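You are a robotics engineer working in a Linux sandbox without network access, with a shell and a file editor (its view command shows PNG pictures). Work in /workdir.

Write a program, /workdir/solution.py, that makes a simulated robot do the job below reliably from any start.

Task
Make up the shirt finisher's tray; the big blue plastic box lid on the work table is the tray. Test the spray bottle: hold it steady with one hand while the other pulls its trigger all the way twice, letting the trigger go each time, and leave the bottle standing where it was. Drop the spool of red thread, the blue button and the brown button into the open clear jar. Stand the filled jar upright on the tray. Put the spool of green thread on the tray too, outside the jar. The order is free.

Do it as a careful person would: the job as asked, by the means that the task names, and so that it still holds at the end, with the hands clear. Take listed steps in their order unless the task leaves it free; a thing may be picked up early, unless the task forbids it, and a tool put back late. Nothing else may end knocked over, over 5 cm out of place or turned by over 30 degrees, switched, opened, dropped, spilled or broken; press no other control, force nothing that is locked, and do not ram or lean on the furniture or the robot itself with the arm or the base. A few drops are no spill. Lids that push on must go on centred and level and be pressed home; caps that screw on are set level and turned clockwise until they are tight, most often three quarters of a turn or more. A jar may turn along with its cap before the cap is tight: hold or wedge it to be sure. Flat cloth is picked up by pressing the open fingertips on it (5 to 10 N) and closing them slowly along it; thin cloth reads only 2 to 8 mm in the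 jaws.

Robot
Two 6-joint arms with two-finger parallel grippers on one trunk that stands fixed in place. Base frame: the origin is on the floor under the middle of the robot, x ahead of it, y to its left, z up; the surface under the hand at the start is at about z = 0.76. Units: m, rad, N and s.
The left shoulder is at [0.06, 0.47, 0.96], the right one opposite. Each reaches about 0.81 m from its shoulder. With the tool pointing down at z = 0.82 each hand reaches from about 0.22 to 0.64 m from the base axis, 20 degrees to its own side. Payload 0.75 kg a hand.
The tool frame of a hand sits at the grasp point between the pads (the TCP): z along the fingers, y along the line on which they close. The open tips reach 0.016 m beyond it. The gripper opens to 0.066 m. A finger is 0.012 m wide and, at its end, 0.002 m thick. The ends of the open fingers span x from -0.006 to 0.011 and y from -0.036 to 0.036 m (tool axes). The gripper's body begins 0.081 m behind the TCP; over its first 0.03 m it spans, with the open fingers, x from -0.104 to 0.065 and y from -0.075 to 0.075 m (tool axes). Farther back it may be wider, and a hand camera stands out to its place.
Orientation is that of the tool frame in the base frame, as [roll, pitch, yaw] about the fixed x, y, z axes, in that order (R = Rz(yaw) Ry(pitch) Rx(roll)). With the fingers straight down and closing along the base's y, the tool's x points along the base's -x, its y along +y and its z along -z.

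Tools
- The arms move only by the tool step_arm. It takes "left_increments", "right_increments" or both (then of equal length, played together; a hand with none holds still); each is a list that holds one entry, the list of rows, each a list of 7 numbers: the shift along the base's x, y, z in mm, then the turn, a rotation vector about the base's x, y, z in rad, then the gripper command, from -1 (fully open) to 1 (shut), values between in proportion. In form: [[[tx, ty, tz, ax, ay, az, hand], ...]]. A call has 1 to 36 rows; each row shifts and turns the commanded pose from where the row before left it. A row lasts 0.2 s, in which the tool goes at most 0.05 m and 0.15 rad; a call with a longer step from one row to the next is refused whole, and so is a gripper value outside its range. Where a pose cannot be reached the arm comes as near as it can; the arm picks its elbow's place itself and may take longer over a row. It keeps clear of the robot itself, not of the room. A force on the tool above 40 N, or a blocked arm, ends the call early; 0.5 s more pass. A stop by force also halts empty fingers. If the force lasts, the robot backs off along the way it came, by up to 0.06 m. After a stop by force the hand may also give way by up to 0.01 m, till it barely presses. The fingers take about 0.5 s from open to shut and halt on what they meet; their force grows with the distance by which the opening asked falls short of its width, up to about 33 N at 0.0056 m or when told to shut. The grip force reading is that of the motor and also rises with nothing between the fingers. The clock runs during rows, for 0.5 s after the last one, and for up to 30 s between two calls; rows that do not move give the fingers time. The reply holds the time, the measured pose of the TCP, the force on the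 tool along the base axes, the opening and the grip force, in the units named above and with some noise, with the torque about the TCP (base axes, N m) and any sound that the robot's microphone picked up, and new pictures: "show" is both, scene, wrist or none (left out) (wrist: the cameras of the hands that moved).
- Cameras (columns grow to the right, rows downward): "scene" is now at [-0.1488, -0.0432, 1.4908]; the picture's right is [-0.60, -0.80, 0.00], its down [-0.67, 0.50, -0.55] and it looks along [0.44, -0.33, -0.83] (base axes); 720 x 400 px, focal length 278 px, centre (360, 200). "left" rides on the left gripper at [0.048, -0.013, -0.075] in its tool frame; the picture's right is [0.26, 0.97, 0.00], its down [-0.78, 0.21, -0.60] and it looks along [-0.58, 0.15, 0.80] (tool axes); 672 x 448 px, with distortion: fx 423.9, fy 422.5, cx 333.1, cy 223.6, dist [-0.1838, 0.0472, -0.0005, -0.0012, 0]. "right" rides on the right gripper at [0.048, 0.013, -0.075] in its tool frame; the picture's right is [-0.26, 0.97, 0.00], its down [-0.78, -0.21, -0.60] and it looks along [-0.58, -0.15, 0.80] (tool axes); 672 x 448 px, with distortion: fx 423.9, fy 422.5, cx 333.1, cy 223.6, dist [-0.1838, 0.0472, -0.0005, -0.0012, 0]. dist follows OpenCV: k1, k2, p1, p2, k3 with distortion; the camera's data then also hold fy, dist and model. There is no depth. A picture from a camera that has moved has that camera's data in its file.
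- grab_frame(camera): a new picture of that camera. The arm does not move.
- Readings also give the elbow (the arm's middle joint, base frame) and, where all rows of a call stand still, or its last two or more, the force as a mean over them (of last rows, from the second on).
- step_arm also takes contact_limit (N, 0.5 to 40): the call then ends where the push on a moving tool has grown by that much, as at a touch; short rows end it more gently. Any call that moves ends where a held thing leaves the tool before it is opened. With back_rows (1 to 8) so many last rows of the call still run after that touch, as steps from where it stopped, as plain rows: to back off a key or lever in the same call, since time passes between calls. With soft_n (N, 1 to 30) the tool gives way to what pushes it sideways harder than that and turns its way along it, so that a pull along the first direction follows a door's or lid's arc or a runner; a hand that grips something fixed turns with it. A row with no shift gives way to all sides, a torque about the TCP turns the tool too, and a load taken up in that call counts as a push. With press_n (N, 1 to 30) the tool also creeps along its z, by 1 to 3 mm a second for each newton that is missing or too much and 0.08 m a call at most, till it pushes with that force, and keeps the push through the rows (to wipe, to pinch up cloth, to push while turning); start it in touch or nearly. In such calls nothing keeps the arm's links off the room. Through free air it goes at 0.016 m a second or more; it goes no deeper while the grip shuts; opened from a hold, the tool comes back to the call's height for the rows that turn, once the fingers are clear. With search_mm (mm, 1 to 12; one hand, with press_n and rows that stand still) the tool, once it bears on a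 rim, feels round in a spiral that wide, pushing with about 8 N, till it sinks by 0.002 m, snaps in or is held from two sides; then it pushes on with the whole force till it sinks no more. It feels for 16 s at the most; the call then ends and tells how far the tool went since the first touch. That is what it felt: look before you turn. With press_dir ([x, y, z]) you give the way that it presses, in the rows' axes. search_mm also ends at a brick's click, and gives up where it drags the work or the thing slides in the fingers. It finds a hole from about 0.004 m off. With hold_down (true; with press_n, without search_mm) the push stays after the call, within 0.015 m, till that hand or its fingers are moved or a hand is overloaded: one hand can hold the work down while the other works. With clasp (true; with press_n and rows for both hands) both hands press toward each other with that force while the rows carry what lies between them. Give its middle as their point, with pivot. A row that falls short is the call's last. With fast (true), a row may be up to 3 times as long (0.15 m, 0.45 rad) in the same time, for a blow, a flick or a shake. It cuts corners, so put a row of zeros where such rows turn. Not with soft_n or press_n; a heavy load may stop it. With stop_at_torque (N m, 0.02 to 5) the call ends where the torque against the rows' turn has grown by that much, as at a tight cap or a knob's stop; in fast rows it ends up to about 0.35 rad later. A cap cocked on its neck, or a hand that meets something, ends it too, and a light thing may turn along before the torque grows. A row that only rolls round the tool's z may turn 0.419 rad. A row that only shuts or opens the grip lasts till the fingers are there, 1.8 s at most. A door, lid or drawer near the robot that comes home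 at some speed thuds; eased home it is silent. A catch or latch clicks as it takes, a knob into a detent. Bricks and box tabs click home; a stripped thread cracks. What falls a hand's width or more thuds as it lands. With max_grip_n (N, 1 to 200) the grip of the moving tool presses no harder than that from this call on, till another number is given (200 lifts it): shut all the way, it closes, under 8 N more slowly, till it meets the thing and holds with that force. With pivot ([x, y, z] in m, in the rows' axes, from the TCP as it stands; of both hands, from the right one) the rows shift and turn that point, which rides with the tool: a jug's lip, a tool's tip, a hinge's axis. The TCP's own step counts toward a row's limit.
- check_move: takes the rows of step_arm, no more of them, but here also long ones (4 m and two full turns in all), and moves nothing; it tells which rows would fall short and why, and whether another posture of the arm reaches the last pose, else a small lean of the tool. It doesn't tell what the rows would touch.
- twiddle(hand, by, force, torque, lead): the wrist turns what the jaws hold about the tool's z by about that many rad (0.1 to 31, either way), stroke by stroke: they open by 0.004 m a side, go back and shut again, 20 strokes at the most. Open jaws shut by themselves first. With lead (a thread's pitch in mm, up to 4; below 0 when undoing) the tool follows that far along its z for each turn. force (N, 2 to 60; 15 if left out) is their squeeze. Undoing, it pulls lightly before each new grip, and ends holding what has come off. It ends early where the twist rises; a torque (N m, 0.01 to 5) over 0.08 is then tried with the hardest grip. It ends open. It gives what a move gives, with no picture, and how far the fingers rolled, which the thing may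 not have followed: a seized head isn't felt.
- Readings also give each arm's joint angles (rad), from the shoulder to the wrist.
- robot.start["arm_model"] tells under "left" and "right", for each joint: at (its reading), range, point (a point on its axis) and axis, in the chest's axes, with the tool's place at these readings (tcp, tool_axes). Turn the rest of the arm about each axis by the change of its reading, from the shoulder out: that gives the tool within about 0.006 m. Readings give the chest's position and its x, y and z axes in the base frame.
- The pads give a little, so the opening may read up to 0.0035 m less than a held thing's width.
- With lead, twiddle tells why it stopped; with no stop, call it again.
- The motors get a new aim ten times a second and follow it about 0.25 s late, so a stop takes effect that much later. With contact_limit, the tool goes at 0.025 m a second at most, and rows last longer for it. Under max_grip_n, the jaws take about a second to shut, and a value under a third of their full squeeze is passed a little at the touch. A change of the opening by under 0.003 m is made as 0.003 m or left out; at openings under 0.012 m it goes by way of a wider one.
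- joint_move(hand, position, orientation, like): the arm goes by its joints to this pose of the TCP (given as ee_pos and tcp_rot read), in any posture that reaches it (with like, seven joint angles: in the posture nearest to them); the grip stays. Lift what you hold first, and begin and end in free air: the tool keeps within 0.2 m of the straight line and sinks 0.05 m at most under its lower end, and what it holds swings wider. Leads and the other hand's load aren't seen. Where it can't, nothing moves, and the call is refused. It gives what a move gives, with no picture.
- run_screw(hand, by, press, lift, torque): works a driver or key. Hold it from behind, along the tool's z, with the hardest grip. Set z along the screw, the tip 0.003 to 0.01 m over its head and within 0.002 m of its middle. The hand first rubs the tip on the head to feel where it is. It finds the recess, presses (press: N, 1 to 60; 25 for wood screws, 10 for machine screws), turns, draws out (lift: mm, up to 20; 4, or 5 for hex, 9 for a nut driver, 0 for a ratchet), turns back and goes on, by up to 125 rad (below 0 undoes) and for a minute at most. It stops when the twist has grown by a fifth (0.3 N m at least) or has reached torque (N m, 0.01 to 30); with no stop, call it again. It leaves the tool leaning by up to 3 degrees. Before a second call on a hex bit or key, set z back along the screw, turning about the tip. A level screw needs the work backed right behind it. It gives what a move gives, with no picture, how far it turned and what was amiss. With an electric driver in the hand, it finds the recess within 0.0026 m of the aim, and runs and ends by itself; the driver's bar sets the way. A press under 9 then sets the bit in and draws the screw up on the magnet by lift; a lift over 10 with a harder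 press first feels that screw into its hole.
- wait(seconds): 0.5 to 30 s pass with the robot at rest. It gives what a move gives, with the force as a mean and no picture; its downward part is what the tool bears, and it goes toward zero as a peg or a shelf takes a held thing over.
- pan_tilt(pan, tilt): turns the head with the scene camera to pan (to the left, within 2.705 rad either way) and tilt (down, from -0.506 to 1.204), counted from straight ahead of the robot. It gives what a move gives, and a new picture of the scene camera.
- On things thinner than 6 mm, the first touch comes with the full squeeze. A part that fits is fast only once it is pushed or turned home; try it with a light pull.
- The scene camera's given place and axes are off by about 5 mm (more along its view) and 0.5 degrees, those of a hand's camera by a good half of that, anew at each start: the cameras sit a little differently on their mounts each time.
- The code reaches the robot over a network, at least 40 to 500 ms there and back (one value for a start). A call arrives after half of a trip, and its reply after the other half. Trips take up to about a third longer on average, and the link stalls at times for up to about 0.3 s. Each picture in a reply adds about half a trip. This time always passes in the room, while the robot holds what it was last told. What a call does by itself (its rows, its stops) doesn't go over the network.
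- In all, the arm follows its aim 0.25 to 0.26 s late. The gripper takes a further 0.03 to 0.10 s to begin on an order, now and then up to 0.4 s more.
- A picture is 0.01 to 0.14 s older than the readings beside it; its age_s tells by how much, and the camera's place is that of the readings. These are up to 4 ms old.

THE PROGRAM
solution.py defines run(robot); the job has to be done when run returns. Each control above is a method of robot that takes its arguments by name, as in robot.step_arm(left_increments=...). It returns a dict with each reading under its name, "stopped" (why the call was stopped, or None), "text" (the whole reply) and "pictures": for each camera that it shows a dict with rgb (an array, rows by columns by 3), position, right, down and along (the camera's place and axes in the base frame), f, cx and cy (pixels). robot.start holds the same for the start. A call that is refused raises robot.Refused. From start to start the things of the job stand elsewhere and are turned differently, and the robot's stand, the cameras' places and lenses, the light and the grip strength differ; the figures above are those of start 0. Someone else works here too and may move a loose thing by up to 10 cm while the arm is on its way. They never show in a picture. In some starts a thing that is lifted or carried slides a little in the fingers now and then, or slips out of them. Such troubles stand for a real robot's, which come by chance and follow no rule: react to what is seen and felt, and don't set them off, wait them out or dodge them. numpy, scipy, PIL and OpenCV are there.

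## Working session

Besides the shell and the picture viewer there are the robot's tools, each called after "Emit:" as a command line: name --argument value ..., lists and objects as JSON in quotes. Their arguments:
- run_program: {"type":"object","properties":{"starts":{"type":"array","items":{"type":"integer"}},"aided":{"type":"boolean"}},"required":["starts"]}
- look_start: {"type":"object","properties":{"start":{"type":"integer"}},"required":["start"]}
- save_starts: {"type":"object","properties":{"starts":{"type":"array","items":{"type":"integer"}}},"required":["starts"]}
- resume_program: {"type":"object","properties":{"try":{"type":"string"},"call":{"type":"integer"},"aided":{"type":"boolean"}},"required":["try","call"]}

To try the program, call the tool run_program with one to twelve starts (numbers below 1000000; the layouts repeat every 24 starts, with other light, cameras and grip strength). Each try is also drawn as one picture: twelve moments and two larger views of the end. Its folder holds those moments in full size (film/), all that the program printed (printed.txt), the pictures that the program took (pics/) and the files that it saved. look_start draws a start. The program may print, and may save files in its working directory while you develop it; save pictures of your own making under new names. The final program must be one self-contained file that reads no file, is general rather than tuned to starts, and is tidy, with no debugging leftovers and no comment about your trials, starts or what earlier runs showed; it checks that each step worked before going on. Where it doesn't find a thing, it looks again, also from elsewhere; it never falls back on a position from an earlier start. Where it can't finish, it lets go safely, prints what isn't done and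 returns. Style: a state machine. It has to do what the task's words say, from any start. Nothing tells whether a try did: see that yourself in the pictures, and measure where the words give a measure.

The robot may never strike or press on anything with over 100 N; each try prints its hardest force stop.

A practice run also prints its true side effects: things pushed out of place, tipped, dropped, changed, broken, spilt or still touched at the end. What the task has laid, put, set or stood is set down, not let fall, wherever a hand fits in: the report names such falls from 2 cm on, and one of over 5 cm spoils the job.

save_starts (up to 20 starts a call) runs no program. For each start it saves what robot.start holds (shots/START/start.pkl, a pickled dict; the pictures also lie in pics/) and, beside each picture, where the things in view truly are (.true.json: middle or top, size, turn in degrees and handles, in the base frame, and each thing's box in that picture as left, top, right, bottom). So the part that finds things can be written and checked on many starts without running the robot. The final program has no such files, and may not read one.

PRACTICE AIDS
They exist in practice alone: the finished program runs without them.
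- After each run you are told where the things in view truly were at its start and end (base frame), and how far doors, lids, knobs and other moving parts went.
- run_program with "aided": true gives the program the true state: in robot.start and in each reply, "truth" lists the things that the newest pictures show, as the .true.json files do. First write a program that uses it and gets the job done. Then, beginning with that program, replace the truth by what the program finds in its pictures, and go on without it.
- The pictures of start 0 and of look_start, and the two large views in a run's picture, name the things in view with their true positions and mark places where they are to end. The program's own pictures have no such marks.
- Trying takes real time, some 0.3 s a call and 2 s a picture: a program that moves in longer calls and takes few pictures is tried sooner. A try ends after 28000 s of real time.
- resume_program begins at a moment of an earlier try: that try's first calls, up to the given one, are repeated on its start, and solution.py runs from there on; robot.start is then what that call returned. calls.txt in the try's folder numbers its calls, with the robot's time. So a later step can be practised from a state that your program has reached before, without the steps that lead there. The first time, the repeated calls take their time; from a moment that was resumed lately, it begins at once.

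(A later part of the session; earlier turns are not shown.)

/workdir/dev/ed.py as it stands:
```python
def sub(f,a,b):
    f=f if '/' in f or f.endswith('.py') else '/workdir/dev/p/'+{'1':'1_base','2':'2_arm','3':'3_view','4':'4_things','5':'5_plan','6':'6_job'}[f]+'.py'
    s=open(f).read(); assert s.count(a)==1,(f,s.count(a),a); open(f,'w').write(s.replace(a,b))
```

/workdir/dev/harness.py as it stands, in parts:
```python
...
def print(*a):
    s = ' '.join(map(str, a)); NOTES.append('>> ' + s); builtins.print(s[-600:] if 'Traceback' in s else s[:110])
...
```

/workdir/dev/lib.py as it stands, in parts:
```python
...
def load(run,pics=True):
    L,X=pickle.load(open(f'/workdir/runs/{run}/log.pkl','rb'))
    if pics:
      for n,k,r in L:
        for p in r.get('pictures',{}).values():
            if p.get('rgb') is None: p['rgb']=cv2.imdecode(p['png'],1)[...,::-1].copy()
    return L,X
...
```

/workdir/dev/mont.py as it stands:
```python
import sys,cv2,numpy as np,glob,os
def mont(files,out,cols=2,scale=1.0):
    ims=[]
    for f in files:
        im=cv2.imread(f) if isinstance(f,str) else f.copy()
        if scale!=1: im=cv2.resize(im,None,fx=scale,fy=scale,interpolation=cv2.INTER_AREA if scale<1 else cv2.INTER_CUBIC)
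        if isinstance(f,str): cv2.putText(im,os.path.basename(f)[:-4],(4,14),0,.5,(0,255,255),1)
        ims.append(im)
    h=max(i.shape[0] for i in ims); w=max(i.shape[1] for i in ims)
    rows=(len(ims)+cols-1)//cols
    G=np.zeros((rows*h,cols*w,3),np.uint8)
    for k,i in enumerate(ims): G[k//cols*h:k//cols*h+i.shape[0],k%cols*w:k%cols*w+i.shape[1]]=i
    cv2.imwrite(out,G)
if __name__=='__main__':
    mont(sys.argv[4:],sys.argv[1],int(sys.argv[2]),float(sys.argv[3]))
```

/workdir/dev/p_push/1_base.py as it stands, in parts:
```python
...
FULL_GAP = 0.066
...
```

```bash
cd /workdir; cat dev/p/4_things.py
```

```text
# ---------------------------------------------------------------- the things and how they are found

TRAY_HALF, TRAY_CORNER, TRAY_TOP, TRAY_FLOOR = np.array([0.14, 0.18]), 0.05, 0.023, 0.019
SPOOL_HEIGHT, SPOOL_RADIUS, JAR_HEIGHT = 0.043, 0.014, 0.132


def lathe(*rings):
    """Corners of a round part, from (height, radius) pairs in mm."""
    circle = heading(np.linspace(0, 2 * np.pi, 32, endpoint=False))
    return 1e-3 * np.vstack([radius * circle + height * UP for height, radius in rings])


def slab(width, *corners):
    """Corners of a flat part, from its width and its (x, z) outline in mm."""
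    return 1e-3 * np.array([[x, y, z] for x, z in corners for y in (-width / 2, width / 2)])


def spool(thread, flange, thickness):
    top = 1000 * SPOOL_HEIGHT
    return [(lathe((0, 14), (thickness, 14)), flange), (lathe((thickness, 12), (top - thickness, 12)), thread),
            (lathe((top - thickness, 14), (top, 14)), flange)]


def tray_slab():
    corners = lathe((1, 1000 * TRAY_CORNER), (1000 * TRAY_TOP, 1000 * TRAY_CORNER))
    return corners + np.sign(corners + 1e-9) * np.r_[TRAY_HALF - TRAY_CORNER, 0]


# Convex parts of each thing, with their colours. The spray bottle's nozzle points along its x.
SHAPES = {
    "tray": [(tray_slab(), "blue")],
    "bottle": [(lathe((0, 32), (100, 34), (130, 34), (155, 30), (163, 28), (171, 22), (178, 17)), "clear"),
               (lathe((185, 18), (204, 18)), "navy"),
               (slab(23.5, (-30, 222), (-21, 243), (-7, 251.5), (46, 251.5), (46, 233), (10, 233)), "plain"),
               (slab(23.5, (-30, 222), (-23, 218), (12, 218), (18, 233)), "plain"),
               (lathe((46, 7.2), (59, 7.2))[:, ::-1] + 0.2415 * UP, "navy"),
               (slab(11, (31, 233), (41, 233), (42, 205), (36, 205)), "navy"),
               (slab(11, (36, 205), (42, 205), (50, 184), (46, 182)), "navy")],
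    "jar": [(lathe((0, 31), (6, 35), (101, 35), (104, 24)), "clear"),
            (lathe((104, 22.5), (133, 24)), "clear"), (lathe((133, 23.5)), "clear")],
    "red spool": spool("red", "plain", 2),
    "green spool": spool("green", "wood", 6),
    "blue button": [(lathe((2, 11), (3.5, 11)), "blue")],
    "brown button": [(lathe((2, 11), (3.5, 11)), "brown")],
}
NAMES = list(SHAPES)
SHAPES["sprayer"] = SHAPES["bottle"][1:]
# The colour that gives each thing away, its height and the width of its patch.
TELLTALES = {"tray": ("blue", 0.02, 0.28), "bottle": ("navy", 0.194, 0.034),
             "red spool": ("red", 0.018, 0.022), "green spool": ("green", 0.018, 0.022),
             "blue button": ("blue", 0.003, 0.02), "brown button": ("brown", 0.003, 0.02)}
# Edge strength and share of the right colour from which on a thing counts as seen.
LEAST_MATCH = {"tray": (1.15, 0.1), "bottle": (0.78, 0.2), "sprayer": (0.7, 0.3), "jar": (0.7, 0.0),
               "spool": (0.8, 0.1), "button": (1.0, 0.1)}


class Thing:
    """A thing of the job: place is the spot under its middle, on what it stands on."""

    def __init__(self, name, place, yaw=0.0, lying=False):
        self.name, self.place, self.yaw, self.lying = name, np.array(place, float), yaw, lying
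        self.kind = name.split()[-1]
        self.reach = {"tray": 0.18, "bottle": 0.06, "jar": 0.035}.get(self.kind, 0.02)
        self.height = max(corners[:, 2].max() for corners, _ in SHAPES[name])
        self.match = self.edge = self.colour = self.shown = 0.0

    def moved(self, shift=(0, 0, 0), turn=0.0):
        return Thing(self.name, self.place + shift, self.yaw + turn, self.lying)

    def parts(self):
        axes, origin = spin(2, self.yaw), self.place
        if self.lying:
            axes = axes @ spin(1, np.pi / 2)
            origin = origin + SPOOL_RADIUS * UP - SPOOL_HEIGHT / 2 * axes[:, 2]
        return [(origin + corners @ axes.T, colour) for corners, colour in SHAPES[self.name]]

    def blocks(self):
        def part(low, high, radius, half=(0, 0), ahead=0.0):
            return block(self.place + ahead * heading(self.yaw), self.place[2] + np.array([low, high]), half, radius, self.yaw)

        if self.kind == "tray":
            return [part(0, TRAY_TOP, TRAY_CORNER, TRAY_HALF - TRAY_CORNER)]
        if self.kind == "bottle":
            return [part(0, 0.13, 0.035), part(0.13, 0.168, 0.032), part(0.168, 0.22, 0.02),
                    part(0.216, 0.252, 0.011, (0.036, 0), 0.014), part(0.181, 0.22, 0.007, (0.003, 0), 0.041)]
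        if self.kind == "jar":
            return [part(0, 0.103, 0.035), part(0.103, JAR_HEIGHT, 0.0235)]
        if self.kind == "button":
            return [part(0, 0.004, 0.011)]
        if self.lying:
            return [part(0, 2 * SPOOL_RADIUS, 0, (SPOOL_HEIGHT / 2, SPOOL_RADIUS))]
        return [part(0, SPOOL_HEIGHT, SPOOL_RADIUS)]


def ramp(value, low, high):
    return np.clip((value - low) / (high - low), 0, 1)


def colour_map(view, colour):
    """How much each pixel has of this colour, from 0 to 1."""
    if colour not in view.maps:
        red, green, blue = np.moveaxis(np.log(cv2.GaussianBlur(view.rgb, (0, 0), 0.8).astype(np.float32) + 8), 2, 0)
        warm, yellow = red - green, green - blue
        view.maps[colour] = {
            "blue": lambda: ramp(-warm - yellow, 0.2, 0.55) * ramp(-warm, 0.03, 0.15),
            "navy": lambda: ramp(-yellow, 0.2, 0.45) * ramp(-warm / np.maximum(-yellow, 0.1), 0.5, 0.3),
            "red": lambda: ramp(warm, 0.35, 0.7) * ramp(yellow, 0.35, 0.15),
            "green": lambda: ramp(-warm, 0.03, 0.2) * ramp(yellow, 0.15, 0.4),
            "wood": lambda: ramp(warm, 0.05, 0.15) * ramp(yellow, 0.2, 0.35),
            "brown": lambda: ramp(warm, 0.12, 0.28) * ramp(yellow, 0.05, 0.15) * ramp(green, 5.1, 4.8),
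        }[colour]()
    return view.maps[colour]


def slope_map(view, blur):
    """The products xx, xy and yy of the picture's slopes, averaged over the colours."""
    if blur not in view.maps:
        smooth = cv2.GaussianBlur(view.rgb.astype(np.float32), (0, 0), blur)
        x, y = (cv2.Sobel(smooth, cv2.CV_32F, *order, scale=blur / 8) for order in ((1, 0), (0, 1)))
        view.maps[blur] = np.dstack([(x * x).mean(2), (x * y).mean(2), (y * y).mean(2)])
    return view.maps[blur]


def outline(thing, view, others=(), spacing=4.0):
    """Spots on the edges that the view should show, the edges' outward normals and their parts' colours."""
    parts = [(corners, colour, True) for corners, colour in thing.parts()]
    parts += [(*part, False) for other in others for part in other.parts()]
    parts.sort(key=lambda part: np.linalg.norm(part[0].mean(0) - view.position))
    spots, normals, colours, covers = [np.zeros((0, 3))], [np.zeros((0, 2))], [], []
    for corners, colour, wanted in parts:
        if ((corners - view.position) @ view.axes[:, 2]).min() < 0.02:
            continue
        pixels = view.project(corners)
        hull = cv2.convexHull(pixels.astype(np.float32), returnPoints=False).ravel()
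        sides = pixels[np.roll(hull, -1)] - pixels[hull]
        outward = unit(sides[:, ::-1] * [1, -1])
        if wanted:
            lengths = np.linalg.norm(sides, axis=1)
            at = np.linspace(0, lengths.sum(), int(np.clip(lengths.sum() / spacing, 8, 120)), endpoint=False)
            side = np.searchsorted(np.cumsum(lengths), at, side="right")
            share = 1 - (np.cumsum(lengths)[side] - at) / lengths[side]
            edge = corners[hull[side]] + share[:, None] * (corners[np.roll(hull, -1)[side]] - corners[hull[side]])
            inner = view.project(edge) - 1.5 * outward[side]
            seen = np.ones(len(edge), bool)
            for cover_normals, cover_levels in covers:
                seen &= (inner @ cover_normals.T > cover_levels).any(1)
            spots.append(edge[seen])
            normals.append(outward[side][seen])
            colours += [colour] * seen.sum()
        if colour != "clear" or not wanted:
            covers.append((outward, (outward * pixels[hull]).sum(1)))
    return np.vstack(spots), np.vstack(normals), np.array(colours)


def agreement(thing, view, steps, others=(), blur=0.9, spacing=4.0):
    """For each step (x, y, z, turn) of the thing: how many of its edge spots are in sight, how strong the
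    picture's edges are there, how many should and do have their part's colour, and which share is in sight."""
    spots, normals, colours = outline(thing, view, others, spacing)
    sums = np.zeros((5, len(steps)))
    if not len(spots):
        return sums
    arms = spots - thing.place
    moved = spots + steps[:, None, :3] + steps[:, 3, None, None] * np.cross(UP, arms)
    pixels = view.project(moved)
    free = sample(view.free, pixels)
    xx, xy, yy = np.moveaxis(sample(slope_map(view, blur), pixels), 2, 0)
    across = xx * normals[:, 0] ** 2 + 2 * xy * normals[:, 0] * normals[:, 1] + yy * normals[:, 1] ** 2
    edge = np.sqrt(np.maximum(across, 0)) - np.sqrt(np.maximum(xx + yy - across, 0))
    sums[0], sums[1] = free.sum(1), (free * np.sign(edge) * np.log1p(np.abs(edge) / 1.5)).sum(1)
    sums[4] = free.mean(1)
    for colour in set(colours) - {"clear", "plain"}:
        some = colours == colour
        sums[2] += free[:, some].sum(1)
        sums[3] += (free[:, some] * sample(colour_map(view, colour), pixels[:, some] - 2.2 * normals[some])).sum(1)
    return sums


def align(thing, views, span, count, others=(), turn=0.0, blur=0.9, spacing=4.0, plane=LEVEL):
    """The thing at the best of count by count places within span (and of some turns within turn)."""
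    offsets = np.linspace(-span, span, count)
    a, b, turns = combinations(offsets, offsets, np.linspace(-turn, turn, 7) if turn else [0.0])
    steps = np.c_[np.c_[a, b] @ plane, turns]
    seen, edges, due, coloured, shown = sum(agreement(thing, view, steps, others, blur, spacing) for view in views)
    edge, colour = edges / (seen + 10), coloured / (due + 5)
    best = np.argmax(edge + colour)
    found = thing.moved(steps[best, :3], turns[best])
    found.edge, found.colour, found.shown = edge[best], colour[best], shown[best]
    found.match = (found.edge + found.colour) * min(found.shown, 1.0)
    return found


def refine(thing, views, span, others=(), plane=LEVEL):
    """The thing at its best place near the given one, in the plane of two directions."""
    pixel = min(np.linalg.norm(view.position - thing.place) for view in views) / FOCAL
    turning = thing.lying or thing.kind in ("bottle", "tray")
    while span > 0.4 * pixel:
        step = max(min(span / 4, 3 * pixel), span / 12)
        turn = 1.5 * span / thing.reach if turning else 0.0
        thing = align(thing, views, span, 2 * int(np.ceil(span / step)) + 1, others, turn,
                      blur=2.0 if step > 1.5 * pixel else 0.9, plane=plane)
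        span = min(span / 2.5, 1.3 * step)
    return thing


def colour_peaks(name, views, low, high, count):
    """The places between low and high where the views best agree on a patch of the thing's colour."""
    colour, height, width = TELLTALES[name]
    cell = min(0.01, width / 8)
    x, y = (np.arange(a - width, b + width, cell) for a, b in zip(low, high))
    grid = np.column_stack(combinations(x, y, TABLE + height)).reshape(len(x), len(y), 3)
    total, seen = np.zeros((2, len(x), len(y)), np.float32)
    for view in views:
        pixels = view.project(grid)
        free = sample(view.free, pixels)
        total += free * sample(colour_map(view, colour), pixels)
        seen += free
    if name == "tray":
        score = cv2.blur((total - 0.35 * seen) / (seen + 0.2), (2 * TRAY_HALF[::-1] / cell).astype(int).tolist())
    else:
        share = total / (seen + 0.5)
        score = cv2.GaussianBlur(share, (0, 0), 0.3 * width / cell) - cv2.GaussianBlur(share, (0, 0), width / cell)
    inside = ((grid[..., :2] >= low) & (grid[..., :2] <= high)).all(-1)
    peaks = (score == cv2.dilate(score, np.ones((7, 7)))) & (score > 0.03) & inside
    return [np.r_[spot[:2], TABLE] for spot in grid[peaks][np.argsort(-score[peaks])[:count]]]


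def tray_overhang(tray, place):
    """How far a place lies outside of the tray's edge (inside: below zero)."""
    return float(distances(np.r_[place[:2], TABLE], [np.r_[tray.blocks()[0][:2], -1, 2, tray.blocks()[0][4:]]]))


def convincing(thing):
    edge, colour = LEAST_MATCH[thing.kind]
    return thing.edge >= edge and thing.colour >= colour


def in_sight(thing, view, others=()):
    """The share of the thing's edges that the view shows."""
    return agreement(thing, view, np.zeros((1, 4)), others)[0, 0] / max(len(outline(thing, view)[0]), 1)


def search(name, views, low, high, known):
    """The thing's likeliest pose between low and high, or None. known holds the other things."""
    others = [thing for thing in known.values() if thing.name not in (name, "tray")]
    if name == "jar":
        places = np.column_stack(combinations(*(np.arange(a + 0.02, b + 0.02, 0.04) for a, b in zip(low, high)), TABLE))
        span, count = 0.02, 11
    elif name == "tray":
        places, span, count = colour_peaks(name, views, low, high, 2), 0.04, 13
    elif name == "bottle":
        places, span, count = colour_peaks(name, views, low, high, 4), 0.025, 13
    else:
        places, span, count = colour_peaks(name, views, low, high, 3), 0.01, 7
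    poses = {"bottle": [(yaw, False) for yaw in np.arange(16) * np.pi / 8],
             "tray": [(yaw, False) for yaw in np.arange(-4, 4) * np.pi / 8],
             "spool": [(0.0, False)] + [(yaw, True) for yaw in np.arange(8) * np.pi / 8]}
    guesses = []
    for place in places:
        if name != "tray" and "tray" in known and tray_overhang(known["tray"], place) < -0.01:
            place = place + TRAY_FLOOR * UP
        near = [view for view in views if np.abs(view.project(place + 0.05 * UP) - CENTRE).max() < 450]
        for yaw, lying in poses.get(name.split()[-1], [(0.0, False)]) if near else []:
            guesses.append(align(Thing(name, place, yaw, lying), near, span, count, turn=0.17 * (name in poses),
                                 blur=2.0, spacing=8.0))
    if name != "tray":
        guesses = [guess for guess in guesses
                   if all(np.linalg.norm((guess.place - other.place)[:2]) > 0.8 * min(other.reach + guess.reach, 0.07) - 0.016
                          for other in others)]
    guesses.sort(key=lambda guess: -guess.match)
    found = [refine(guess, views, span / 2, others) for guess in guesses[:4]]
    least_shown = {"jar": 1.3, "tray": 0.6}.get(name, 0.9)
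    found = [thing for thing in found if convincing(thing) and thing.shown > least_shown]
    return max(found, key=lambda thing: thing.match, default=None)


def landmarks(things, views):
    """The tops of the buttons, the standing spools and the bottle: their heights and where each view shows them."""
    marks = []
    for thing in things:
        height = {"button": 0.003, "spool": 0.7 * SPOOL_HEIGHT, "bottle": 0.22}.get(thing.kind)
        if height and not thing.lying:
            others = [other for other in things if other is not thing and other.name != "tray"]
            mark = Thing("sprayer", thing.place, thing.yaw) if thing.kind == "bottle" else thing
            seen = [(view, refine(mark, [view], 0.012, others)) for view in views if in_sight(mark, view, others) > 0.85]
            sightings = [(view, view.project(found.place + height * UP)) for view, found in seen if convincing(found)]
            if len(sightings) > 2:
                marks.append((thing.place[2] + height, sightings))
    return marks
```

```bash
cd /workdir; cat dev/p/5_plan.py; cat dev/trace.py dev/harness.py dev/only_spray.py dev/variants.py dev/lib.py dev/t28.py dev/pv.py
```

```text
# ---------------------------------------------------------------- planning moves

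MARGIN = 0.025                          # kept between the arms and everything else on their way
JOINT_WEIGHTS = np.array([1, 1, 0.8, 0.35, 0.4, 0.25])
PARKED = {side: np.array([-0.1 * mirror, -0.55, 1.85, 0, 1.55, 0]) for side, mirror in MIRROR.items()}
WORK_LOW, WORK_HIGH = np.array([0.21, -0.62]), np.array([0.72, 0.16])     # where things are looked for


class Planner:
    """Moves the arms round what is known to stand on the table."""

    def __init__(self, robot):
        self.arms = [Arm(robot, "right"), Arm(robot, "left")]
        self.arms[0].partner, self.arms[1].partner = self.arms[::-1]
        self.things = {}
        self.random = np.random.default_rng(0)

    def obstacles(self):
        """Blocks by name. Until the things are known, the whole table counts as taken."""
        blocks = {"table": [block((0, 0), (0, TABLE), (2, 2))],
                  "robot": [block((-0.2, 0), (0, 0.835), (0.378, 0.7)), block((-0.25, 0), (0, 1.6), (0.3, 0.2))]
                  + [block(shoulder, (0, 1.02), corner=0.075) for shoulder in SHOULDER.values()]}
        if not all(name in self.things for name in ("bottle", "jar", "tray")):
            blocks["unknown"] = [block((1.2, 0), (0, 1.015), (1, 2))]
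            return blocks
        edge = max(thing.place[1] + thing.reach for thing in self.things.values()) + 0.05
        blocks["laundry"] = [block((1.2, edge + 1), (0, 0.83), (1, 1)), block((1.2, edge + 1.22), (0, 0.94), (1, 1))]
        carried = [arm.carried for arm in self.arms]
        blocks.update({name: thing.blocks() for name, thing in self.things.items() if thing not in carried})
        if "bottle" in blocks:
            blocks["trigger"] = [blocks["bottle"].pop()]
        return blocks

    def clearance(self, arm, q, gap=None, load=None, touching=(), partner=None):
        """Least distance of the arm from all obstacles; its fingers and load may meet those in touching."""
        gap, load = arm.gap if gap is None else gap, arm.load if load is None else load
        blocks = self.obstacles()
        other = arm_spheres(arm.partner.side, *(partner or (arm.partner.q, arm.partner.gap)))
        centres, radii = arm_spheres(arm.side, np.reshape(q, (-1, 6)), gap, load)
        near = np.linalg.norm(np.clip(other[0], centres.min((0, 1)), centres.max((0, 1))) - other[0], axis=1) < 0.16
        blocks["partner"] = [block(c, (c[2], c[2]), skin=r) for c, r in zip(other[0][near], other[1][near])]
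        front = len(load) + 2 * len(FINGER)
        everything = sum(blocks.values(), [])
        untouched = sum((some for name, some in blocks.items() if name not in touching), [])
        least = [np.minimum((distances(part[:, :front], untouched) - radii[:front]).min(1),
                            (distances(part[:, front:], everything) - radii[front:]).min(1))
                 for part in np.array_split(centres, 1 + len(centres) // 300)]
        return np.concatenate(least).reshape(np.shape(q)[:-1])

    def find_route(self, arm, ends, tolls, joints, weights, samples, touching=()):
        """A route from the first of the ends to one of the others, by way of sampled states, and that goal's
        number. joints turns states into joint angles."""
        end_room = self.clearance(arm, joints(ends), touching=touching) - 0.002

        def roomy(states):
            q = joints(states)
            good = reachable(q)
            needed = np.minimum(MARGIN, (end_room + 0.04 * cdist(states * weights, ends * weights)).min(1))
            if good.any():
                good[good] = self.clearance(arm, q[good], touching=touching) >= needed[good]
            return good

        def passable(a, b):
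            states = between(a, b, 2 + np.linalg.norm((b - a) * weights) / 0.025)
            return np.abs(np.diff(joints(states), axis=0)).max() < 0.3 and roomy(states).all()

        for states in itertools.chain([ends[:0]], samples):
            nodes = np.vstack([ends, states[roomy(states)][:450]])
            route = shortest_route(nodes, tolls, weights, passable)
            if route:
                return nodes[route], route[-1] - 1
        raise Failure(f"no free route for the {arm.side} arm")

    def travel(self, arm, goal):
        """Takes the arm through free air to these joint angles."""
        def samples():
            for count, spread in ((200, 0.3), (900, 0.5), (900, 0.9)):
                along = arm.q + self.random.uniform(-0.3, 1.3, (count, 1)).clip(0, 1) * (goal - arm.q)
                scatter = (self.random.normal(size=(count, 6)) - [0, 1, 0, 0, 0, 0]) * self.random.uniform(0, spread, (count, 1))
                states = np.clip(along + scatter, JOINT_LOW, JOINT_HIGH)
                yield states[np.abs(states[:, 4]) > STRAIGHT_WRIST]

        arm.relax()
        route, _ = self.find_route(arm, np.array([arm.q, goal]), [0.0], lambda q: q, JOINT_WEIGHTS, samples())
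        for q in route[1:]:
            arm.swing(q)

    def carry(self, arm, tcps, axes, tolls, tilt):
        """Takes what the arm holds, as low as possible, to above one of these poses, and returns its number.
        Only a spool may lean on the way."""
        def joints(states):
            return arm.solve(states[:, :3], pointing(states[:, 3], states[:, 4]))

        def samples():
            for rise, lean in ((0, 0), (0, 0.7), (0.04, 0.7), (0.1, 0.7), (0.16, 0.7), (0.24, 0.7)):
                spread = [0.13, 0.13, 0, 0.9, lean * (arm.carried.kind == "spool")]
                some = ends[self.random.integers(1, len(ends), 2500)]
                along = ends[0] + self.random.uniform(-0.2, 1.2, (2500, 1)).clip(0, 1) * (some - ends[0])
                scatter = self.random.normal(size=(2500, 5)) * self.random.uniform(0, 1, (2500, 1)) * spread
                up = np.array([0, 0, rise, 0, 0])
                yield np.vstack([ends + share * up for share in (0.3, 0.6, 1) if rise] + [along + scatter + up])

        arm.relax()
        position, now = forward(arm.side, arm.target)
        start = np.r_[position, yaw_of(now), tilt]
        goals = np.tile(start, (len(tcps), 1))
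        goals[:, :2], goals[:, 3] = tcps[:, :2], yaw_of(axes)
        usable = np.flatnonzero(reachable(joints(goals)))
        if not len(usable):
            raise Failure("there is no place to set it down")
        ends = np.vstack([start, goals[usable]])
        swings = np.linspace(arm.target, joints(ends[1:]), 12)      # which way round the joints can turn the tool
        ends[1:, 3] = np.unwrap(yaw_of(forward(arm.side, swings)[1]), axis=0)[-1]
        route, goal = self.find_route(arm, ends, tolls[usable], joints, np.array([2, 2, 4, 0.2, 0.4]), samples(),
                                      ("table",) if arm.carried.kind == "bottle" else ("table", "tray"))
        for a, b in zip(route, route[1:]):
            count = 2 + max(np.linalg.norm(b[:3] - a[:3]) / 0.014, np.linalg.norm(b[3:] - a[3:]) / 0.06)
            arm.follow(joints(a + eased(count)[:, None] * (b - a)))
        return usable[goal]

    def park(self, arm):
        if np.abs(arm.q - PARKED[arm.side]).max() > 0.1:
            self.travel(arm, PARKED[arm.side])

    @staticmethod
    def effort(arm, q):
        """How far the arm is from these postures."""
        return np.linalg.norm(np.nan_to_num(q - arm.q) * JOINT_WEIGHTS, axis=-1)

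    def rate(self, arm, tcp, axes, offsets, bend, gap, touching, partner=None):
        """For tool poses that each come with a chain of offsets: the joint angles, and how well they serve."""
        q = inverse(arm.side, np.array([tcp + offset for offset in offsets]), axes, bend)
        good = reachable(q).all(0) & (np.abs(np.diff(np.nan_to_num(q), axis=0)).max((0, 2)) < 0.7)
        merit = np.full(len(good), -np.inf)
        if good.any():
            some = q[:, good]
            partner = partner or (PARKED[arm.partner.side], FULL_GAP)
            room = self.clearance(arm, some, gap, NO_LOAD, touching, partner).min(0)
            strain = (3 * np.maximum(0.6 - np.abs(some[..., 4]), 0) + 3 * np.maximum(0.9 - some[..., 2], 0)
                      + 2 * np.maximum(np.abs(some[..., [3, 5]]) - 2.4, 0).sum(-1) + 0.1 * np.abs(some[..., 3])).max(0)
            merit[good] = np.where(room > 0.004, 14 * np.sqrt(np.clip(room, 0, 0.022)) - strain, -np.inf)
        return q, merit

    def vantages(self, arm, spot, distance, slant, partner=None, count=1500):
        """Free postures from which the camera sees the spot above the fingers."""
        lean, side, yaw = self.random.uniform([slant[0], -np.pi, -np.pi], [slant[1], np.pi, np.pi], (count, 3)).T
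        sight = arm.mount[1] @ rays(CENTRE - [0, 125])
        upright = Rotation.align_vectors([-UP], [sight])[0].as_matrix()
        axes = spin(2, side) @ spin(1, lean) @ spin(2, yaw) @ upright
        cameras = spot - self.random.uniform(*distance, (count, 1)) * (axes @ sight)
        q = inverse(arm.side, cameras - axes @ arm.mount[0], axes, 1)
        q = q[reachable(q) & (np.abs(q[:, 0]) < 1.6) & (q[:, 1] > -0.7) & (np.abs(q[:, 3]) < 1.4) & (q[:, 4] > 0.45)]
        return q[self.clearance(arm, q, partner=partner) > MARGIN + 0.005] if len(q) else q

    def survey(self, arm, spots, earlier=()):
        """One picture of each spot, in postures that differ as much as possible."""
        self.park(arm.partner)
        chosen = []
        taken = [view.reading for view in earlier if view.arm is arm] or [arm.q]
        weights = np.array([2, 2, 2, 1, 1.5, 0.5])
        for spot in spots:
            q = self.vantages(arm, np.r_[spot, TABLE + 0.04], (0.32, 0.46), (0.3, 0.7))
            if len(q):
                chosen.append(q[cdist(q * weights, np.array(taken + chosen) * weights).min(1).argmax()])
        views = []
        while chosen:
            self.travel(arm, chosen.pop(self.effort(arm, np.array(chosen)).argmin()))
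            views.append(arm.photograph())
        return views

    def look(self, things, earlier, distance=(0.3, 0.45), slant=(0.2, 0.7)):
        """A picture that shows as many of the things as possible, from elsewhere than the earlier ones."""
        marks = np.array([[thing.place, thing.place + thing.height * UP] for thing in things])
        middle = marks.mean((0, 1))
        tall = [thing for thing in self.things.values() if thing.kind in ("bottle", "jar")]
        best = -np.inf, None, None
        for arm in self.arms:
            partner = PARKED[arm.partner.side], FULL_GAP
            q = np.vstack([self.vantages(arm, spot, distance, slant, partner, 700)
                           for spot in (middle, marks[0].mean(0))])
            if not len(q):
                continue
            tcp, axes = forward(arm.side, q)
            cameras = tcp + axes @ arm.mount[0]
            pixels = project(marks.reshape(1, -1, 3), cameras[:, None], axes @ arm.mount[1])
            window = cv2.erode(hand_window(arm.frame, arm.mount, arm.gap, NO_LOAD), np.ones((45, 45)), borderValue=0)
            shown = sample(window, pixels).reshape(len(q), -1, 2).min(2)
            merit = np.zeros(len(q))
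            for k, thing in enumerate(things):
                screens = sum((other.blocks() for other in tall if other.name != thing.name), [block((0, 0), (0, 0))])
                line = marks[k].mean(0) + np.linspace(0, 1, 20)[:, None] * (cameras[:, None] - marks[k].mean(0))
                merit += shown[:, k] * np.where(distances(line, screens).min(1) > 0.012, 1, 0.4)
            merit -= 0.35 * (self.effort(arm, q) + self.effort(arm.partner, partner[0]))
            if earlier:
                merit += 5 * np.minimum(cdist(cameras, [view.position for view in earlier]).min(1), 0.15)
            if merit.max() > best[0]:
                best = merit.max(), arm, q[merit.argmax()]
        _, arm, q = best
        if arm is None:
            raise Failure("no place to look from")
        self.park(arm.partner)
        self.travel(arm, q)
        return arm.photograph()

def trace(what, job, *a):
    r = job.arms[0].robot; n = len(getattr(r, 'log', [])) - 1; mm = lambda v: (np.asarray(v) * 1000).round(1)
    out = None
    if what == "confirm":
        name, view, share, f = a; out = 'confirm %s %s sh%.2f e%.2f c%.2f %s' % (name, view.arm.side[0], share, f.edge, f.colour, mm(f.place - job.things[name].place)[:2])
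    elif what == 'seek':
        name, f = a; out = 'seek %s ' % name + ('%s %.0f %s e%.2f c%.2f s%.1f' % (mm(f.place), np.degrees(f.yaw), 'lying' * f.lying, f.edge, f.colour, f.shown) if f else 'None')
    elif what == 'hold':
        h, m = a; out = 'hold %s %.2f' % (h and '%s %s %.0f %.0f %s' % (h.thing.name, h.arm.side, np.degrees(h.yaw), np.degrees(h.tilt), h.standoff.round(2)), m)
    elif what in ('at', 'shut'):
        arm, tcp = a; out = '%s err %s F %s gap %s' % (what, mm(arm.pose[0] - tcp), arm.force, arm.gap)
    elif what == 'in hand':
        d, f = a; out = 'inhand %s %s e%.2f c%.2f s%.2f' % (f.name, mm(f.place - d.place), f.edge, f.colour, f.shown)
    elif what == 'pinch':
        arm, (tcp, ax) = a; h = arm.partner; T = {t['name']: t for t in r.log[-1][2].get('truth', [])} if hasattr(r, 'log') else {}
        b = T.get('spray bottle', {})
        out = 'pinch open %s gap %s err %s rot %s F %s G %s | ang %s b %s %s %s' % (mm(arm.opening), mm(arm.gap), mm((arm.pose[0] - tcp) @ arm.pose[1]), np.degrees(rotation_vector(ax.T @ arm.pose[1])).round(), (arm.force @ arm.pose[1]).round(), r.log[-1][2][arm.side + '_grasp_force'] if T else '', T.get('spray trigger', {}).get('now'), b.get('centre'), b.get('yaw'), b.get('tilt'))
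    elif what == 'explored':
        out = 'explored ' + ' | '.join('%s %s' % (np.degrees(arm.errors[:6]).round(1), mm(arm.errors[6:9])) for arm in job.arms)
    note(n, out)
    if hasattr(r, 'extra') and what in ('confirm', 'explored', 'hold', 'seek'): r.extra.append((what, n, {k: (t.place, t.yaw, t.lying) for k, t in job.things.items()}, [arm.errors for arm in job.arms]))
def note(n, out):
    print(n, out)

# ---- development harness
import builtins, pickle, time, traceback
np.set_printoptions(precision=4, suppress=True, linewidth=170)
NOTES = []
def note(n, out): NOTES.append(f'{n} {out}')
def print(*a):
    s = ' '.join(map(str, a)); NOTES.append('>> ' + s); builtins.print(s[-600:] if 'Traceback' in s else s[:110])
class Logged:
    def __init__(s, robot):
        s._r = robot; s.start = robot.start; s.Refused = robot.Refused; s.log = [('start', {}, robot.start)]; s.extra = []
    def __getattr__(s, name):
        f = getattr(s._r, name)
        def g(**kw):
            r = f(**kw); s.log.append((name, kw, r))
            if r.get('stopped'): note(len(s.log) - 1, 'STOPPED ' + r['stopped'][:170])
            return r
        return g
    def save(s):
        open('notes.txt', 'w').write('\n'.join(NOTES) + '\n')
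        for n, k, r in s.log:
            for p in r.get('pictures', {}).values():
                if isinstance(p.get('rgb'), np.ndarray): p['png'] = cv2.imencode('.webp', p['rgb'][..., ::-1], [cv2.IMWRITE_WEBP_QUALITY, 101])[1]; p['rgb'] = None
        pickle.dump((s.log, s.extra), open('log.pkl', 'wb'))
_follow = Arm.follow
def _logged_follow(self, path, **o):
    r = _follow(self, path, **o)
    if len(path) and hasattr(self.robot, 'extra'):
        self.robot.extra.append(('follow', len(self.robot.log) - 1, self.side, self.target.copy(), self.q.copy(), self.drift.copy(), self.bias.copy(), self.sent, self.errors.copy(), o))
    return r
Arm.follow = _logged_follow
_run = run
def run(robot):
    robot = Logged(robot); t = time.process_time()
    try: _run(robot)
    except Exception: print(traceback.format_exc())
    finally:
        print('cpu', round(time.process_time() - t)); robot.save()

Job.open_steps = lambda self: ["spray test"] * (self.pulls < 2) + ["bottle"] * self.bottle_astray()

Job.open_steps = lambda self: ["spray test"] * (self.pulls < 2 and self.setbacks["spray test"] < 2) + ["bottle"] * self.bottle_astray()
_pull = Job.pull_trigger
VARIANTS = [(0.201, 0.24), (0.201, 0.14), (0.201, 0.32), (0.196, 0.14), (0.196, 0.24), (0.201, 0.24)]
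PULLED_GAPS = (0.042, 0.053)
def _variant(self):
    global PINCH_HEIGHT, PINCH_ROLL
    PINCH_HEIGHT, PINCH_ROLL = VARIANTS.pop(0); self.pulls = 0
    note(0, f'VARIANT {PINCH_HEIGHT} {PINCH_ROLL}')
    try: _pull(self)
    except Failure as f:
        print(f)
        if 'its stop' not in str(f): raise
    self.pulls = 0 if VARIANTS else 2
    return self.pull_trigger if VARIANTS else self.leave_bottle
Job.pull_trigger = _variant
import pickle,sys,glob,json,os,time
for _f in sorted(glob.glob('/workdir/dev/p/*.py')): exec(compile(open(_f).read(),_f,'exec'))
np.set_printoptions(precision=4, suppress=True, linewidth=170)
from mont import mont
exec(open('/workdir/dev/trace.py').read())
def load(run,pics=True):
    L,X=pickle.load(open(f'/workdir/runs/{run}/log.pkl','rb'))
    if pics:
      for n,k,r in L:
        for p in r.get('pictures',{}).values():
            if p.get('rgb') is None: p['rgb']=cv2.imdecode(p['png'],1)[...,::-1].copy()
    return L,X
class Stub:
    Refused=Exception
    def __init__(s,L): s.start=L[0][2]
def replay(run,upto=None):
    L,X=load(run); P=Planner(Stub(L)); V=[]
    for i,(n,k,r) in enumerate(L[:upto]):
        if 'left_ee_pos' in r:
            for a in P.arms: a.read(r)
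        if n=='grab_frame' and k['camera']!='scene':
            a=P.arms[k['camera']=='left']; v=View(r['pictures'][k['camera']],a); v.i=i; V.append(v)
    return P,V,L,X
def truth(s):
    T={}
    for c in ['scene','right','left']:
        for t in json.load(open(f'/workdir/shots/{s%24}/pics/000_{c}.true.json'))['things']: T[(t['name'],tuple(t['centre']))]=t
    return list(T.values())
def shade(v):
    im=v.rgb[...,::-1].copy(); c,_=cv2.findContours(v.free,cv2.RETR_LIST,cv2.CHAIN_APPROX_SIMPLE); cv2.drawContours(im,c,-1,(0,255,0),1); return im
def true_things(s):
    T={}
    for t in truth(s):
        p=np.r_[t['centre'][:2],TABLE]
        if t['name']=='spray bottle': T['bottle']=Thing('bottle',p,np.arctan2(-.469,-.883))
        if t['name']=='pin jar': T['jar']=Thing('jar',p)
        if t['name']=='box lid': T['tray']=Thing('tray',p,np.radians(t['yaw']+90))
        if t['name'] in('button','thread spool'): T.setdefault(t['name'],[]).append(p)
    return T
def true_views(run):
    import geo
    from geo import Cam
    sys.modules['__main__'].Cam=Cam
    C=pickle.load(open(f'/workdir/dev/{run}_true.pkl','rb')); L=pickle.load(open(f'/workdir/runs/{run}/log.pkl','rb')); P=Planner(Stub(L)); V=[]
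    for c in C:
        if c.sd[:3].max()>.002: continue
        a=P.arms[c.side=='left']; a.reading=c.q; a.partner=None
        v=View(L[c.i][2]['pictures'][c.side],a); v.position,v.axes=c.p2,c.R2; v.i=c.i; V.append(v)
    return V
def crop(v,t,others=(),size=330,pad=14,draw=True):
    px=v.project(np.vstack([c for c,_ in t.parts()])); c=(px.min(0)+px.max(0))/2; h=(px.max(0)-px.min(0)).max()/2+pad; k=size/2/h
    M=np.array([[k,0,size/2-k*c[0]],[0,k,size/2-k*c[1]]]); im=cv2.warpAffine(v.rgb[...,::-1],M,(size,size),flags=cv2.INTER_CUBIC)
    if draw:
        for p in v.project(outline(t,v,others)[0])@M[:,:2].T+M[:,2]: cv2.circle(im,(int(round(p[0])),int(round(p[1]))),1,(0,255,0),-1)
    return im
def sight(v,t):
    s=agreement(t,v,np.zeros((1,4)))[0,0]; n=len(outline(t,v)[0]); return s/max(n,1)

def replay_cal(run):
    """views with the calibration and things that the program had at the time"""
    P,V,L,X=replay(run); S=[x for x in X if x[0] in('confirm','explored','hold')]
    for a,e in zip(P.arms,S[-1][3]): a.errors=e
    def things_at(i):
        s=[x for x in S if x[1]<=i] or S[:1]; return {k:Thing(k,*v) for k,v in s[-1][2].items()}
    for v in V: v.renew()
    return P,{v.i:v for v in V},L,X,things_at
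import sys; sys.path.insert(0,'/workdir/dev')
from lib import *
# calls at which the true bottle pose changes
run=sys.argv[1]; L,X=load(run,False); last=None
for i,(n,k,r) in enumerate(L):
    T={t['name']:t for t in r.get('truth',[])}
    if 'spray bottle' not in T: continue
    b=T['spray bottle']; now=np.r_[np.array(b['centre'])*1000,(b['yaw']+360)%360,b['tilt']]
    if last is not None and np.abs(now-last).max()>1.6:
        g=r if 'left_ee_pos' in r else {}
        print(i,n,[x[:2] for x in k if 'incr' in x],[len(v[0]) for x,v in k.items() if 'incr' in x],now.round(),(now-last).round(),'gaps',g.get('left_finger_gap'),g.get('right_finger_gap'),[x for x in k if 'incr' not in x])
    if last is None or np.abs(now-last).max()>1.6: last=now
import sys; sys.path.insert(0,'/workdir/dev')
from lib import *
run=sys.argv[1]; cols=int(sys.argv[2]); sc=float(sys.argv[3]); idx=[int(x) for x in sys.argv[4:]]
L,X=load(run,False); ims=[]
for i in idx:
    for c,p in L[i][2]['pictures'].items():
        im=cv2.imdecode(p['png'],1); cv2.putText(im,f'{i} {c}',(5,25),0,.9,(0,255,255),2); ims.append(im)
mont(ims,'/workdir/dev/m.png',cols,sc)
```

```bash
cd /workdir/dev; python3 - <<'E'
from ed import sub
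sub('6','''        return bool(home) and (not bottle or np.linalg.norm(bottle.place - home.place) > 0.016
                               or np.cos(bottle.yaw - home.yaw) < np.cos(0.28))''','''        return bool(home and (not bottle or np.linalg.norm(bottle.place - home.place) > 0.016
                              or np.cos(bottle.yaw - home.yaw) < np.cos(0.28)))''')
sub('2','float(1 - 2 * self.opening / FULL_GAP)]','float(np.clip(1 - 2 * self.opening / FULL_GAP, -1, 1))]')
E
ls ../runs | tail -8; for s in 0 2 4; do echo == $s; python3 t28.py 014_start$s | cut -c1-170 | tail -32; done
```

```text
013_start0
013_start19
013_start2
013_start4
014_start0
014_start19
014_start2
014_start4
== 0
108 step_arm ['ri'] [1] [ 412. -110.  860.  181.    0.] [2. 0. 0. 1. 0.] gaps 0.0561 0.0564 ['max_grip_n']
137 step_arm ['ri'] [12] [ 410. -111.  860.  182.    1.] [-2. -1.  0.  1.  1.] gaps 0.0561 0.066 []
155 step_arm ['ri'] [1] [ 412. -110.  860.  182.    0.] [ 2.  1.  0.  0. -1.] gaps 0.0561 0.057 ['max_grip_n']
170 step_arm ['ri'] [1] [ 410. -112.  860.  183.    0.] [-2. -2.  0.  1.  0.] gaps 0.0561 0.0619 ['max_grip_n']
171 step_arm ['ri'] [1] [ 408. -114.  860.  184.    1.] [-2. -2.  0.  1.  1.] gaps 0.0561 0.0575 ['max_grip_n']
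173 step_arm ['ri'] [1] [ 407. -115.  861.  186.    1.] [-1. -1.  1.  2.  0.] gaps 0.0564 0.0517 ['max_grip_n']
177 step_arm ['ri'] [1] [ 410. -112.  860.  185.    1.] [ 3.  3. -1. -1.  0.] gaps 0.0564 0.0554 ['max_grip_n']
195 step_arm ['ri'] [1] [ 408. -113.  860.  185.    0.] [-2. -1.  0.  0. -1.] gaps 0.0564 0.0603 ['max_grip_n']
197 step_arm ['ri'] [1] [ 409. -114.  860.  187.    0.] [ 1. -1.  0.  2.  0.] gaps 0.0564 0.0538 ['max_grip_n']
198 step_arm ['ri'] [1] [ 408. -115.  860.  190.    1.] [-1. -1.  0.  3.  1.] gaps 0.0566 0.049 ['max_grip_n']
202 step_arm ['ri'] [1] [ 410. -113.  860.  190.    0.] [ 2.  2.  0.  0. -1.] gaps 0.0564 0.0561 ['max_grip_n']
== 2
74 step_arm ['ri'] [6] [412. -61. 860. 180.   0.] [ 2. -1.  0.  0.  0.] gaps 0.058 0.066 []
79 step_arm ['ri'] [1] [413. -61. 861. 182.   2.] [1. 0. 1. 2. 2.] gaps 0.0578 0.0502 ['max_grip_n']
83 step_arm ['ri'] [1] [416. -58. 861. 183.   3.] [3. 3. 0. 1. 1.] gaps 0.0578 0.057 ['max_grip_n']
109 step_arm ['ri'] [1] [416. -58. 861. 185.   3.] [0. 0. 0. 2. 0.] gaps 0.0576 0.0548 ['max_grip_n']
111 step_arm ['ri'] [1] [417. -58. 863. 186.   3.] [1. 0. 2. 1. 0.] gaps 0.0576 0.0502 ['max_grip_n']
115 step_arm ['ri'] [1] [417. -60. 861. 190.   2.] [ 0. -2. -2.  4. -1.] gaps 0.0574 0.0505 ['max_grip_n']
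116 step_arm ['ri'] [1] [419. -59. 861. 190.   1.] [ 2.  1.  0.  0. -1.] gaps 0.0574 0.0612 ['max_grip_n']
128 step_arm ['ri'] [2] [417. -60. 861. 190.   2.] [-2. -1.  0.  0.  1.] gaps 0.0574 0.066 []
143 step_arm ['ri'] [1] [414. -63. 861. 190.   1.] [-3. -3.  0.  0. -1.] gaps 0.0574 0.0613 ['max_grip_n']
145 step_arm ['ri'] [1] [416. -63. 861. 191.   2.] [2. 0. 0. 1. 1.] gaps 0.0574 0.0532 ['max_grip_n']
146 step_arm ['ri'] [1] [415. -65. 861. 193.   2.] [-1. -2.  0.  2.  0.] gaps 0.0575 0.0493 ['max_grip_n']
150 step_arm ['ri'] [1] [417. -64. 861. 193.   3.] [2. 1. 0. 0. 1.] gaps 0.0575 0.0568 ['max_grip_n']
151 step_arm ['ri'] [1] [415. -66. 862. 193.   4.] [-2. -2.  1.  0.  1.] gaps 0.0574 0.0619 ['max_grip_n']
159 step_arm ['ri'] [12] [413. -66. 861. 193.   3.] [-2.  0. -1.  0. -1.] gaps 0.0574 0.066 []
162 step_arm ['le'] [1] [410. -71. 860. 194.   1.] [-3. -5. -1.  1. -2.] gaps 0.0605 0.066 []
165 step_arm ['le'] [4] [412. -71. 860. 194.   0.] [ 2.  0.  0.  0. -1.] gaps 0.0635 0.066 []
== 4
79 step_arm ['ri'] [1] [408. -60. 860. 182.   1.] [-2.  0.  0.  2.  1.] gaps 0.0581 0.0509 ['max_grip_n']
83 step_arm ['ri'] [1] [411. -59. 860. 182.   0.] [ 3.  1.  0.  0. -1.] gaps 0.0581 0.0589 ['max_grip_n']
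95 step_arm ['ri'] [9] [409. -60. 860. 182.   0.] [-2. -1.  0.  0.  0.] gaps 0.0578 0.0661 []
103 step_arm ['ri'] [1] [409. -60. 860. 184.   0.] [0. 0. 0. 2. 0.] gaps 0.0578 0.0505 ['max_grip_n']
107 step_arm ['ri'] [1] [411. -59. 860. 185.   0.] [2. 1. 0. 1. 0.] gaps 0.0578 0.0578 ['max_grip_n']
129 step_arm ['ri'] [1] [410. -60. 860. 187.   0.] [-1. -1.  0.  2.  0.] gaps 0.0578 0.0517 ['max_grip_n']
133 step_arm ['ri'] [1] [413. -59. 860. 187.   1.] [3. 1. 0. 0. 1.] gaps 0.0578 0.06 ['max_grip_n']
136 step_arm ['ri'] [7] [411. -60. 860. 187.   0.] [-2. -1.  0.  0. -1.] gaps 0.0578 0.0661 []
169 step_arm ['le'] [1] [410. -58. 860. 188.   1.] [-1.  2.  0.  1.  1.] gaps 0.0608 0.0661 []
171 step_arm ['le'] [1] [412. -59. 860. 188.   0.] [ 2. -1.  0.  0. -1.] gaps 0.0661 0.0661 []
```

```bash
cd /workdir/runs; grep -v "^[0-9]* confirm\|seek" 014_start19/notes.txt | cut -c1-220 | head -30; grep -n "" 014_start19/calls.txt | sed -n 55,75p | cut -c1-160
```

```text
46 explored [-0.   0.2 -0.5  0.8 -1.6 -1.6] [ 2.8 -0.2 -5.4] | [ 1.9 -0.1  0.1 -4.1 -0.3 -0.3] [ 3.5 -2.7  1.8]
52 hold None -inf
52 hold None -inf
52 hold bottle left -90 75 [-0.75  0.64  1.43 -1.7   0.79  2.02] 1.86
52 hold bottle left -90 75 [-0.81  0.56  1.58  1.33 -0.75 -1.01] 2.35
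52 hold bottle left -105 75 [-0.77  0.66  1.39  1.59 -1.01 -1.17] 2.67
52 hold bottle left -105 75 [-0.83  0.58  1.54  1.51 -0.96 -1.08] 2.67
52 hold bottle right 389 0 [ 0.54  0.21  1.25 -0.    1.68  0.03] 3.63
56 STOPPED stopped in row 3 (right hand): the force on the tool changed by as much as was asked; the commanded pose now lies on the row's line, as far along as the tool got
>> spray test: the right hand touched something on its way
>> The job is done.
>> cpu 44
55:55 194.1 s grab_frame
56:56 195.4 s step_arm
57:57 196.2 s step_arm
58:58 198.0 s step_arm
59:59 198.9 s joint_move
60:60 204.8 s step_arm
61:61 204.9 s grab_frame
62:62 208.5 s step_arm
63:63 208.5 s grab_frame
64:64 215.9 s step_arm
```

```bash
cd /workdir/dev; python3 - <<'E'
from lib import *
L,X=load('014_start19',False)
for i in range(50,62):
    n,k,r=L[i]
    print(i,n,{a:(len(b[0]) if 'incr' in a else b) for a,b in k.items() if a not in('like','position','orientation')}, r.get('right_ee_pos'), r.get('right_ft_force'), r.get('right_finger_gap'), r.get('stopped'))
print([ (t['name'],t['centre'],t.get('yaw')) for t in L[55][2].get('truth',[])])
print(np.array(L[56][1]['right_increments'][0]).round(2))
E
sed -n '/^52 hold bottle right/,$p' ../runs/014_start19/notes.txt | cut -c1-150 | head -12; python3 pv.py 014_start19 2 1.0 55 61
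```

```text
50 grab_frame {'camera': 'right'} None None None None
51 step_arm {'right_increments': 8} [0.4131, -0.5396, 1.0216] [3.6, -0.2, 6.2] 0.0661 None
52 grab_frame {'camera': 'right'} None None None None
53 step_arm {'right_increments': 1} [0.4137, -0.5406, 1.0208] [4.2, 0.3, 7.0] 0.06 None
54 step_arm {'right_increments': 21} [0.4166, -0.2611, 1.0686] [0.4, -0.7, -7.0] 0.06 None
55 grab_frame {'camera': 'right'} None None None None
56 step_arm {'right_increments': 11, 'contact_limit': 22.0} [0.4161, -0.2604, 1.0681] [-12.4, -7.4, -10.2] 0.06 stopped in row 3 (right hand): the force on the tool changed by as much as was asked; the commanded pose now lies on the row's line, as far along as the tool got
57 step_arm {'left_increments': 1} [0.4161, -0.2604, 1.0682] [-12.2, -6.8, -10.8] 0.06 None
58 step_arm {'right_increments': 1} [0.4161, -0.2604, 1.0682] [-6.6, -3.9, -5.1] 0.0661 None
59 joint_move {'hand': 'right'} [0.4158, -0.2596, 1.0683] [8.4, 4.2, 7.3] 0.0661 None
60 step_arm {'right_increments': 27} [0.3754, -0.5129, 1.0908] [15.4, -6.7, 5.4] 0.0661 None
61 grab_frame {'camera': 'right'} None None None None
[('spray bottle', [0.41, -0.26, 0.86], -180.0), ('spray trigger', [0.375, -0.279, 0.967], None), ('thread spool', [0.304, -0.409, 0.781], -119.0), ('pin jar', [0.393, -0.465, 0.826], -132.0), ('button', [0.309, -0.523, 0.762], 59.0), ('button', [0.313, -0.468, 0.762], 8.0), ('box lid', [0.6, -0.34, 0.772], -90.0), ('thread spool', [0.319, -0.312, 0.781], 84.0), ('spray head', [0.398, -0.264, 0.892], 180.0), ('iron heat dial', [0.307, 0.307, 0.853], None), ('iron', [0.3, 0.305, 0.867], -166.0), ('cloth offcut', [0.249, -0.053, 0.761], None), ('folded white shirt', [0.417, 0.09, 0.795], None)]
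[[-2.02 -1.14 -6.33 -0.01  0.01  0.   -0.82]
 [ 0.03  0.11 -2.71 -0.   -0.    0.   -0.82]
 [ 0.05  0.17 -4.15 -0.   -0.    0.   -0.82]
 [ 0.07  0.23 -5.72 -0.   -0.    0.   -0.82]
 [ 0.08  0.28 -6.92 -0.   -0.    0.   -0.82]
 [ 0.08  0.3  -7.36 -0.   -0.    0.   -0.82]
 [ 0.18  0.35 -7.48 -0.    0.    0.   -0.82]
 [ 0.33  0.4  -7.34 -0.    0.    0.   -0.82]
 [ 0.31  0.33 -5.97 -0.    0.    0.   -0.82]
 [ 0.23  0.23 -4.18 -0.    0.    0.   -0.82]
 [ 0.16  0.16 -2.98 -0.    0.    0.   -0.82]]
52 hold bottle right 389 0 [ 0.54  0.21  1.25 -0.    1.68  0.03] 3.63
55 confirm bottle r sh0.51 e1.69 c0.00 [-0.5  1.5]
56 STOPPED stopped in row 3 (right hand): the force on the tool changed by as much as was asked; the commanded pose now lies on the row's line, as far
>> spray test: the right hand touched something on its way
61 confirm jar r sh1.00 e1.71 c0.00 [ 0. -1.]
61 confirm red spool r sh1.00 e1.34 c0.20 [-0.4  0.4]
61 confirm green spool r sh1.00 e1.71 c0.51 [-1.  -0.4]
61 confirm blue button r sh1.00 e1.24 c0.00 [0.  0.5]
61 confirm brown button r sh1.00 e1.68 c0.04 [-1.2 -0.4]
63 confirm tray r sh0.35 e1.94 c0.80 [-0.2  0. ]
63 confirm bottle r sh0.61 e1.40 c0.46 [ 0.6 -3.5]
>> The job is done.
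```

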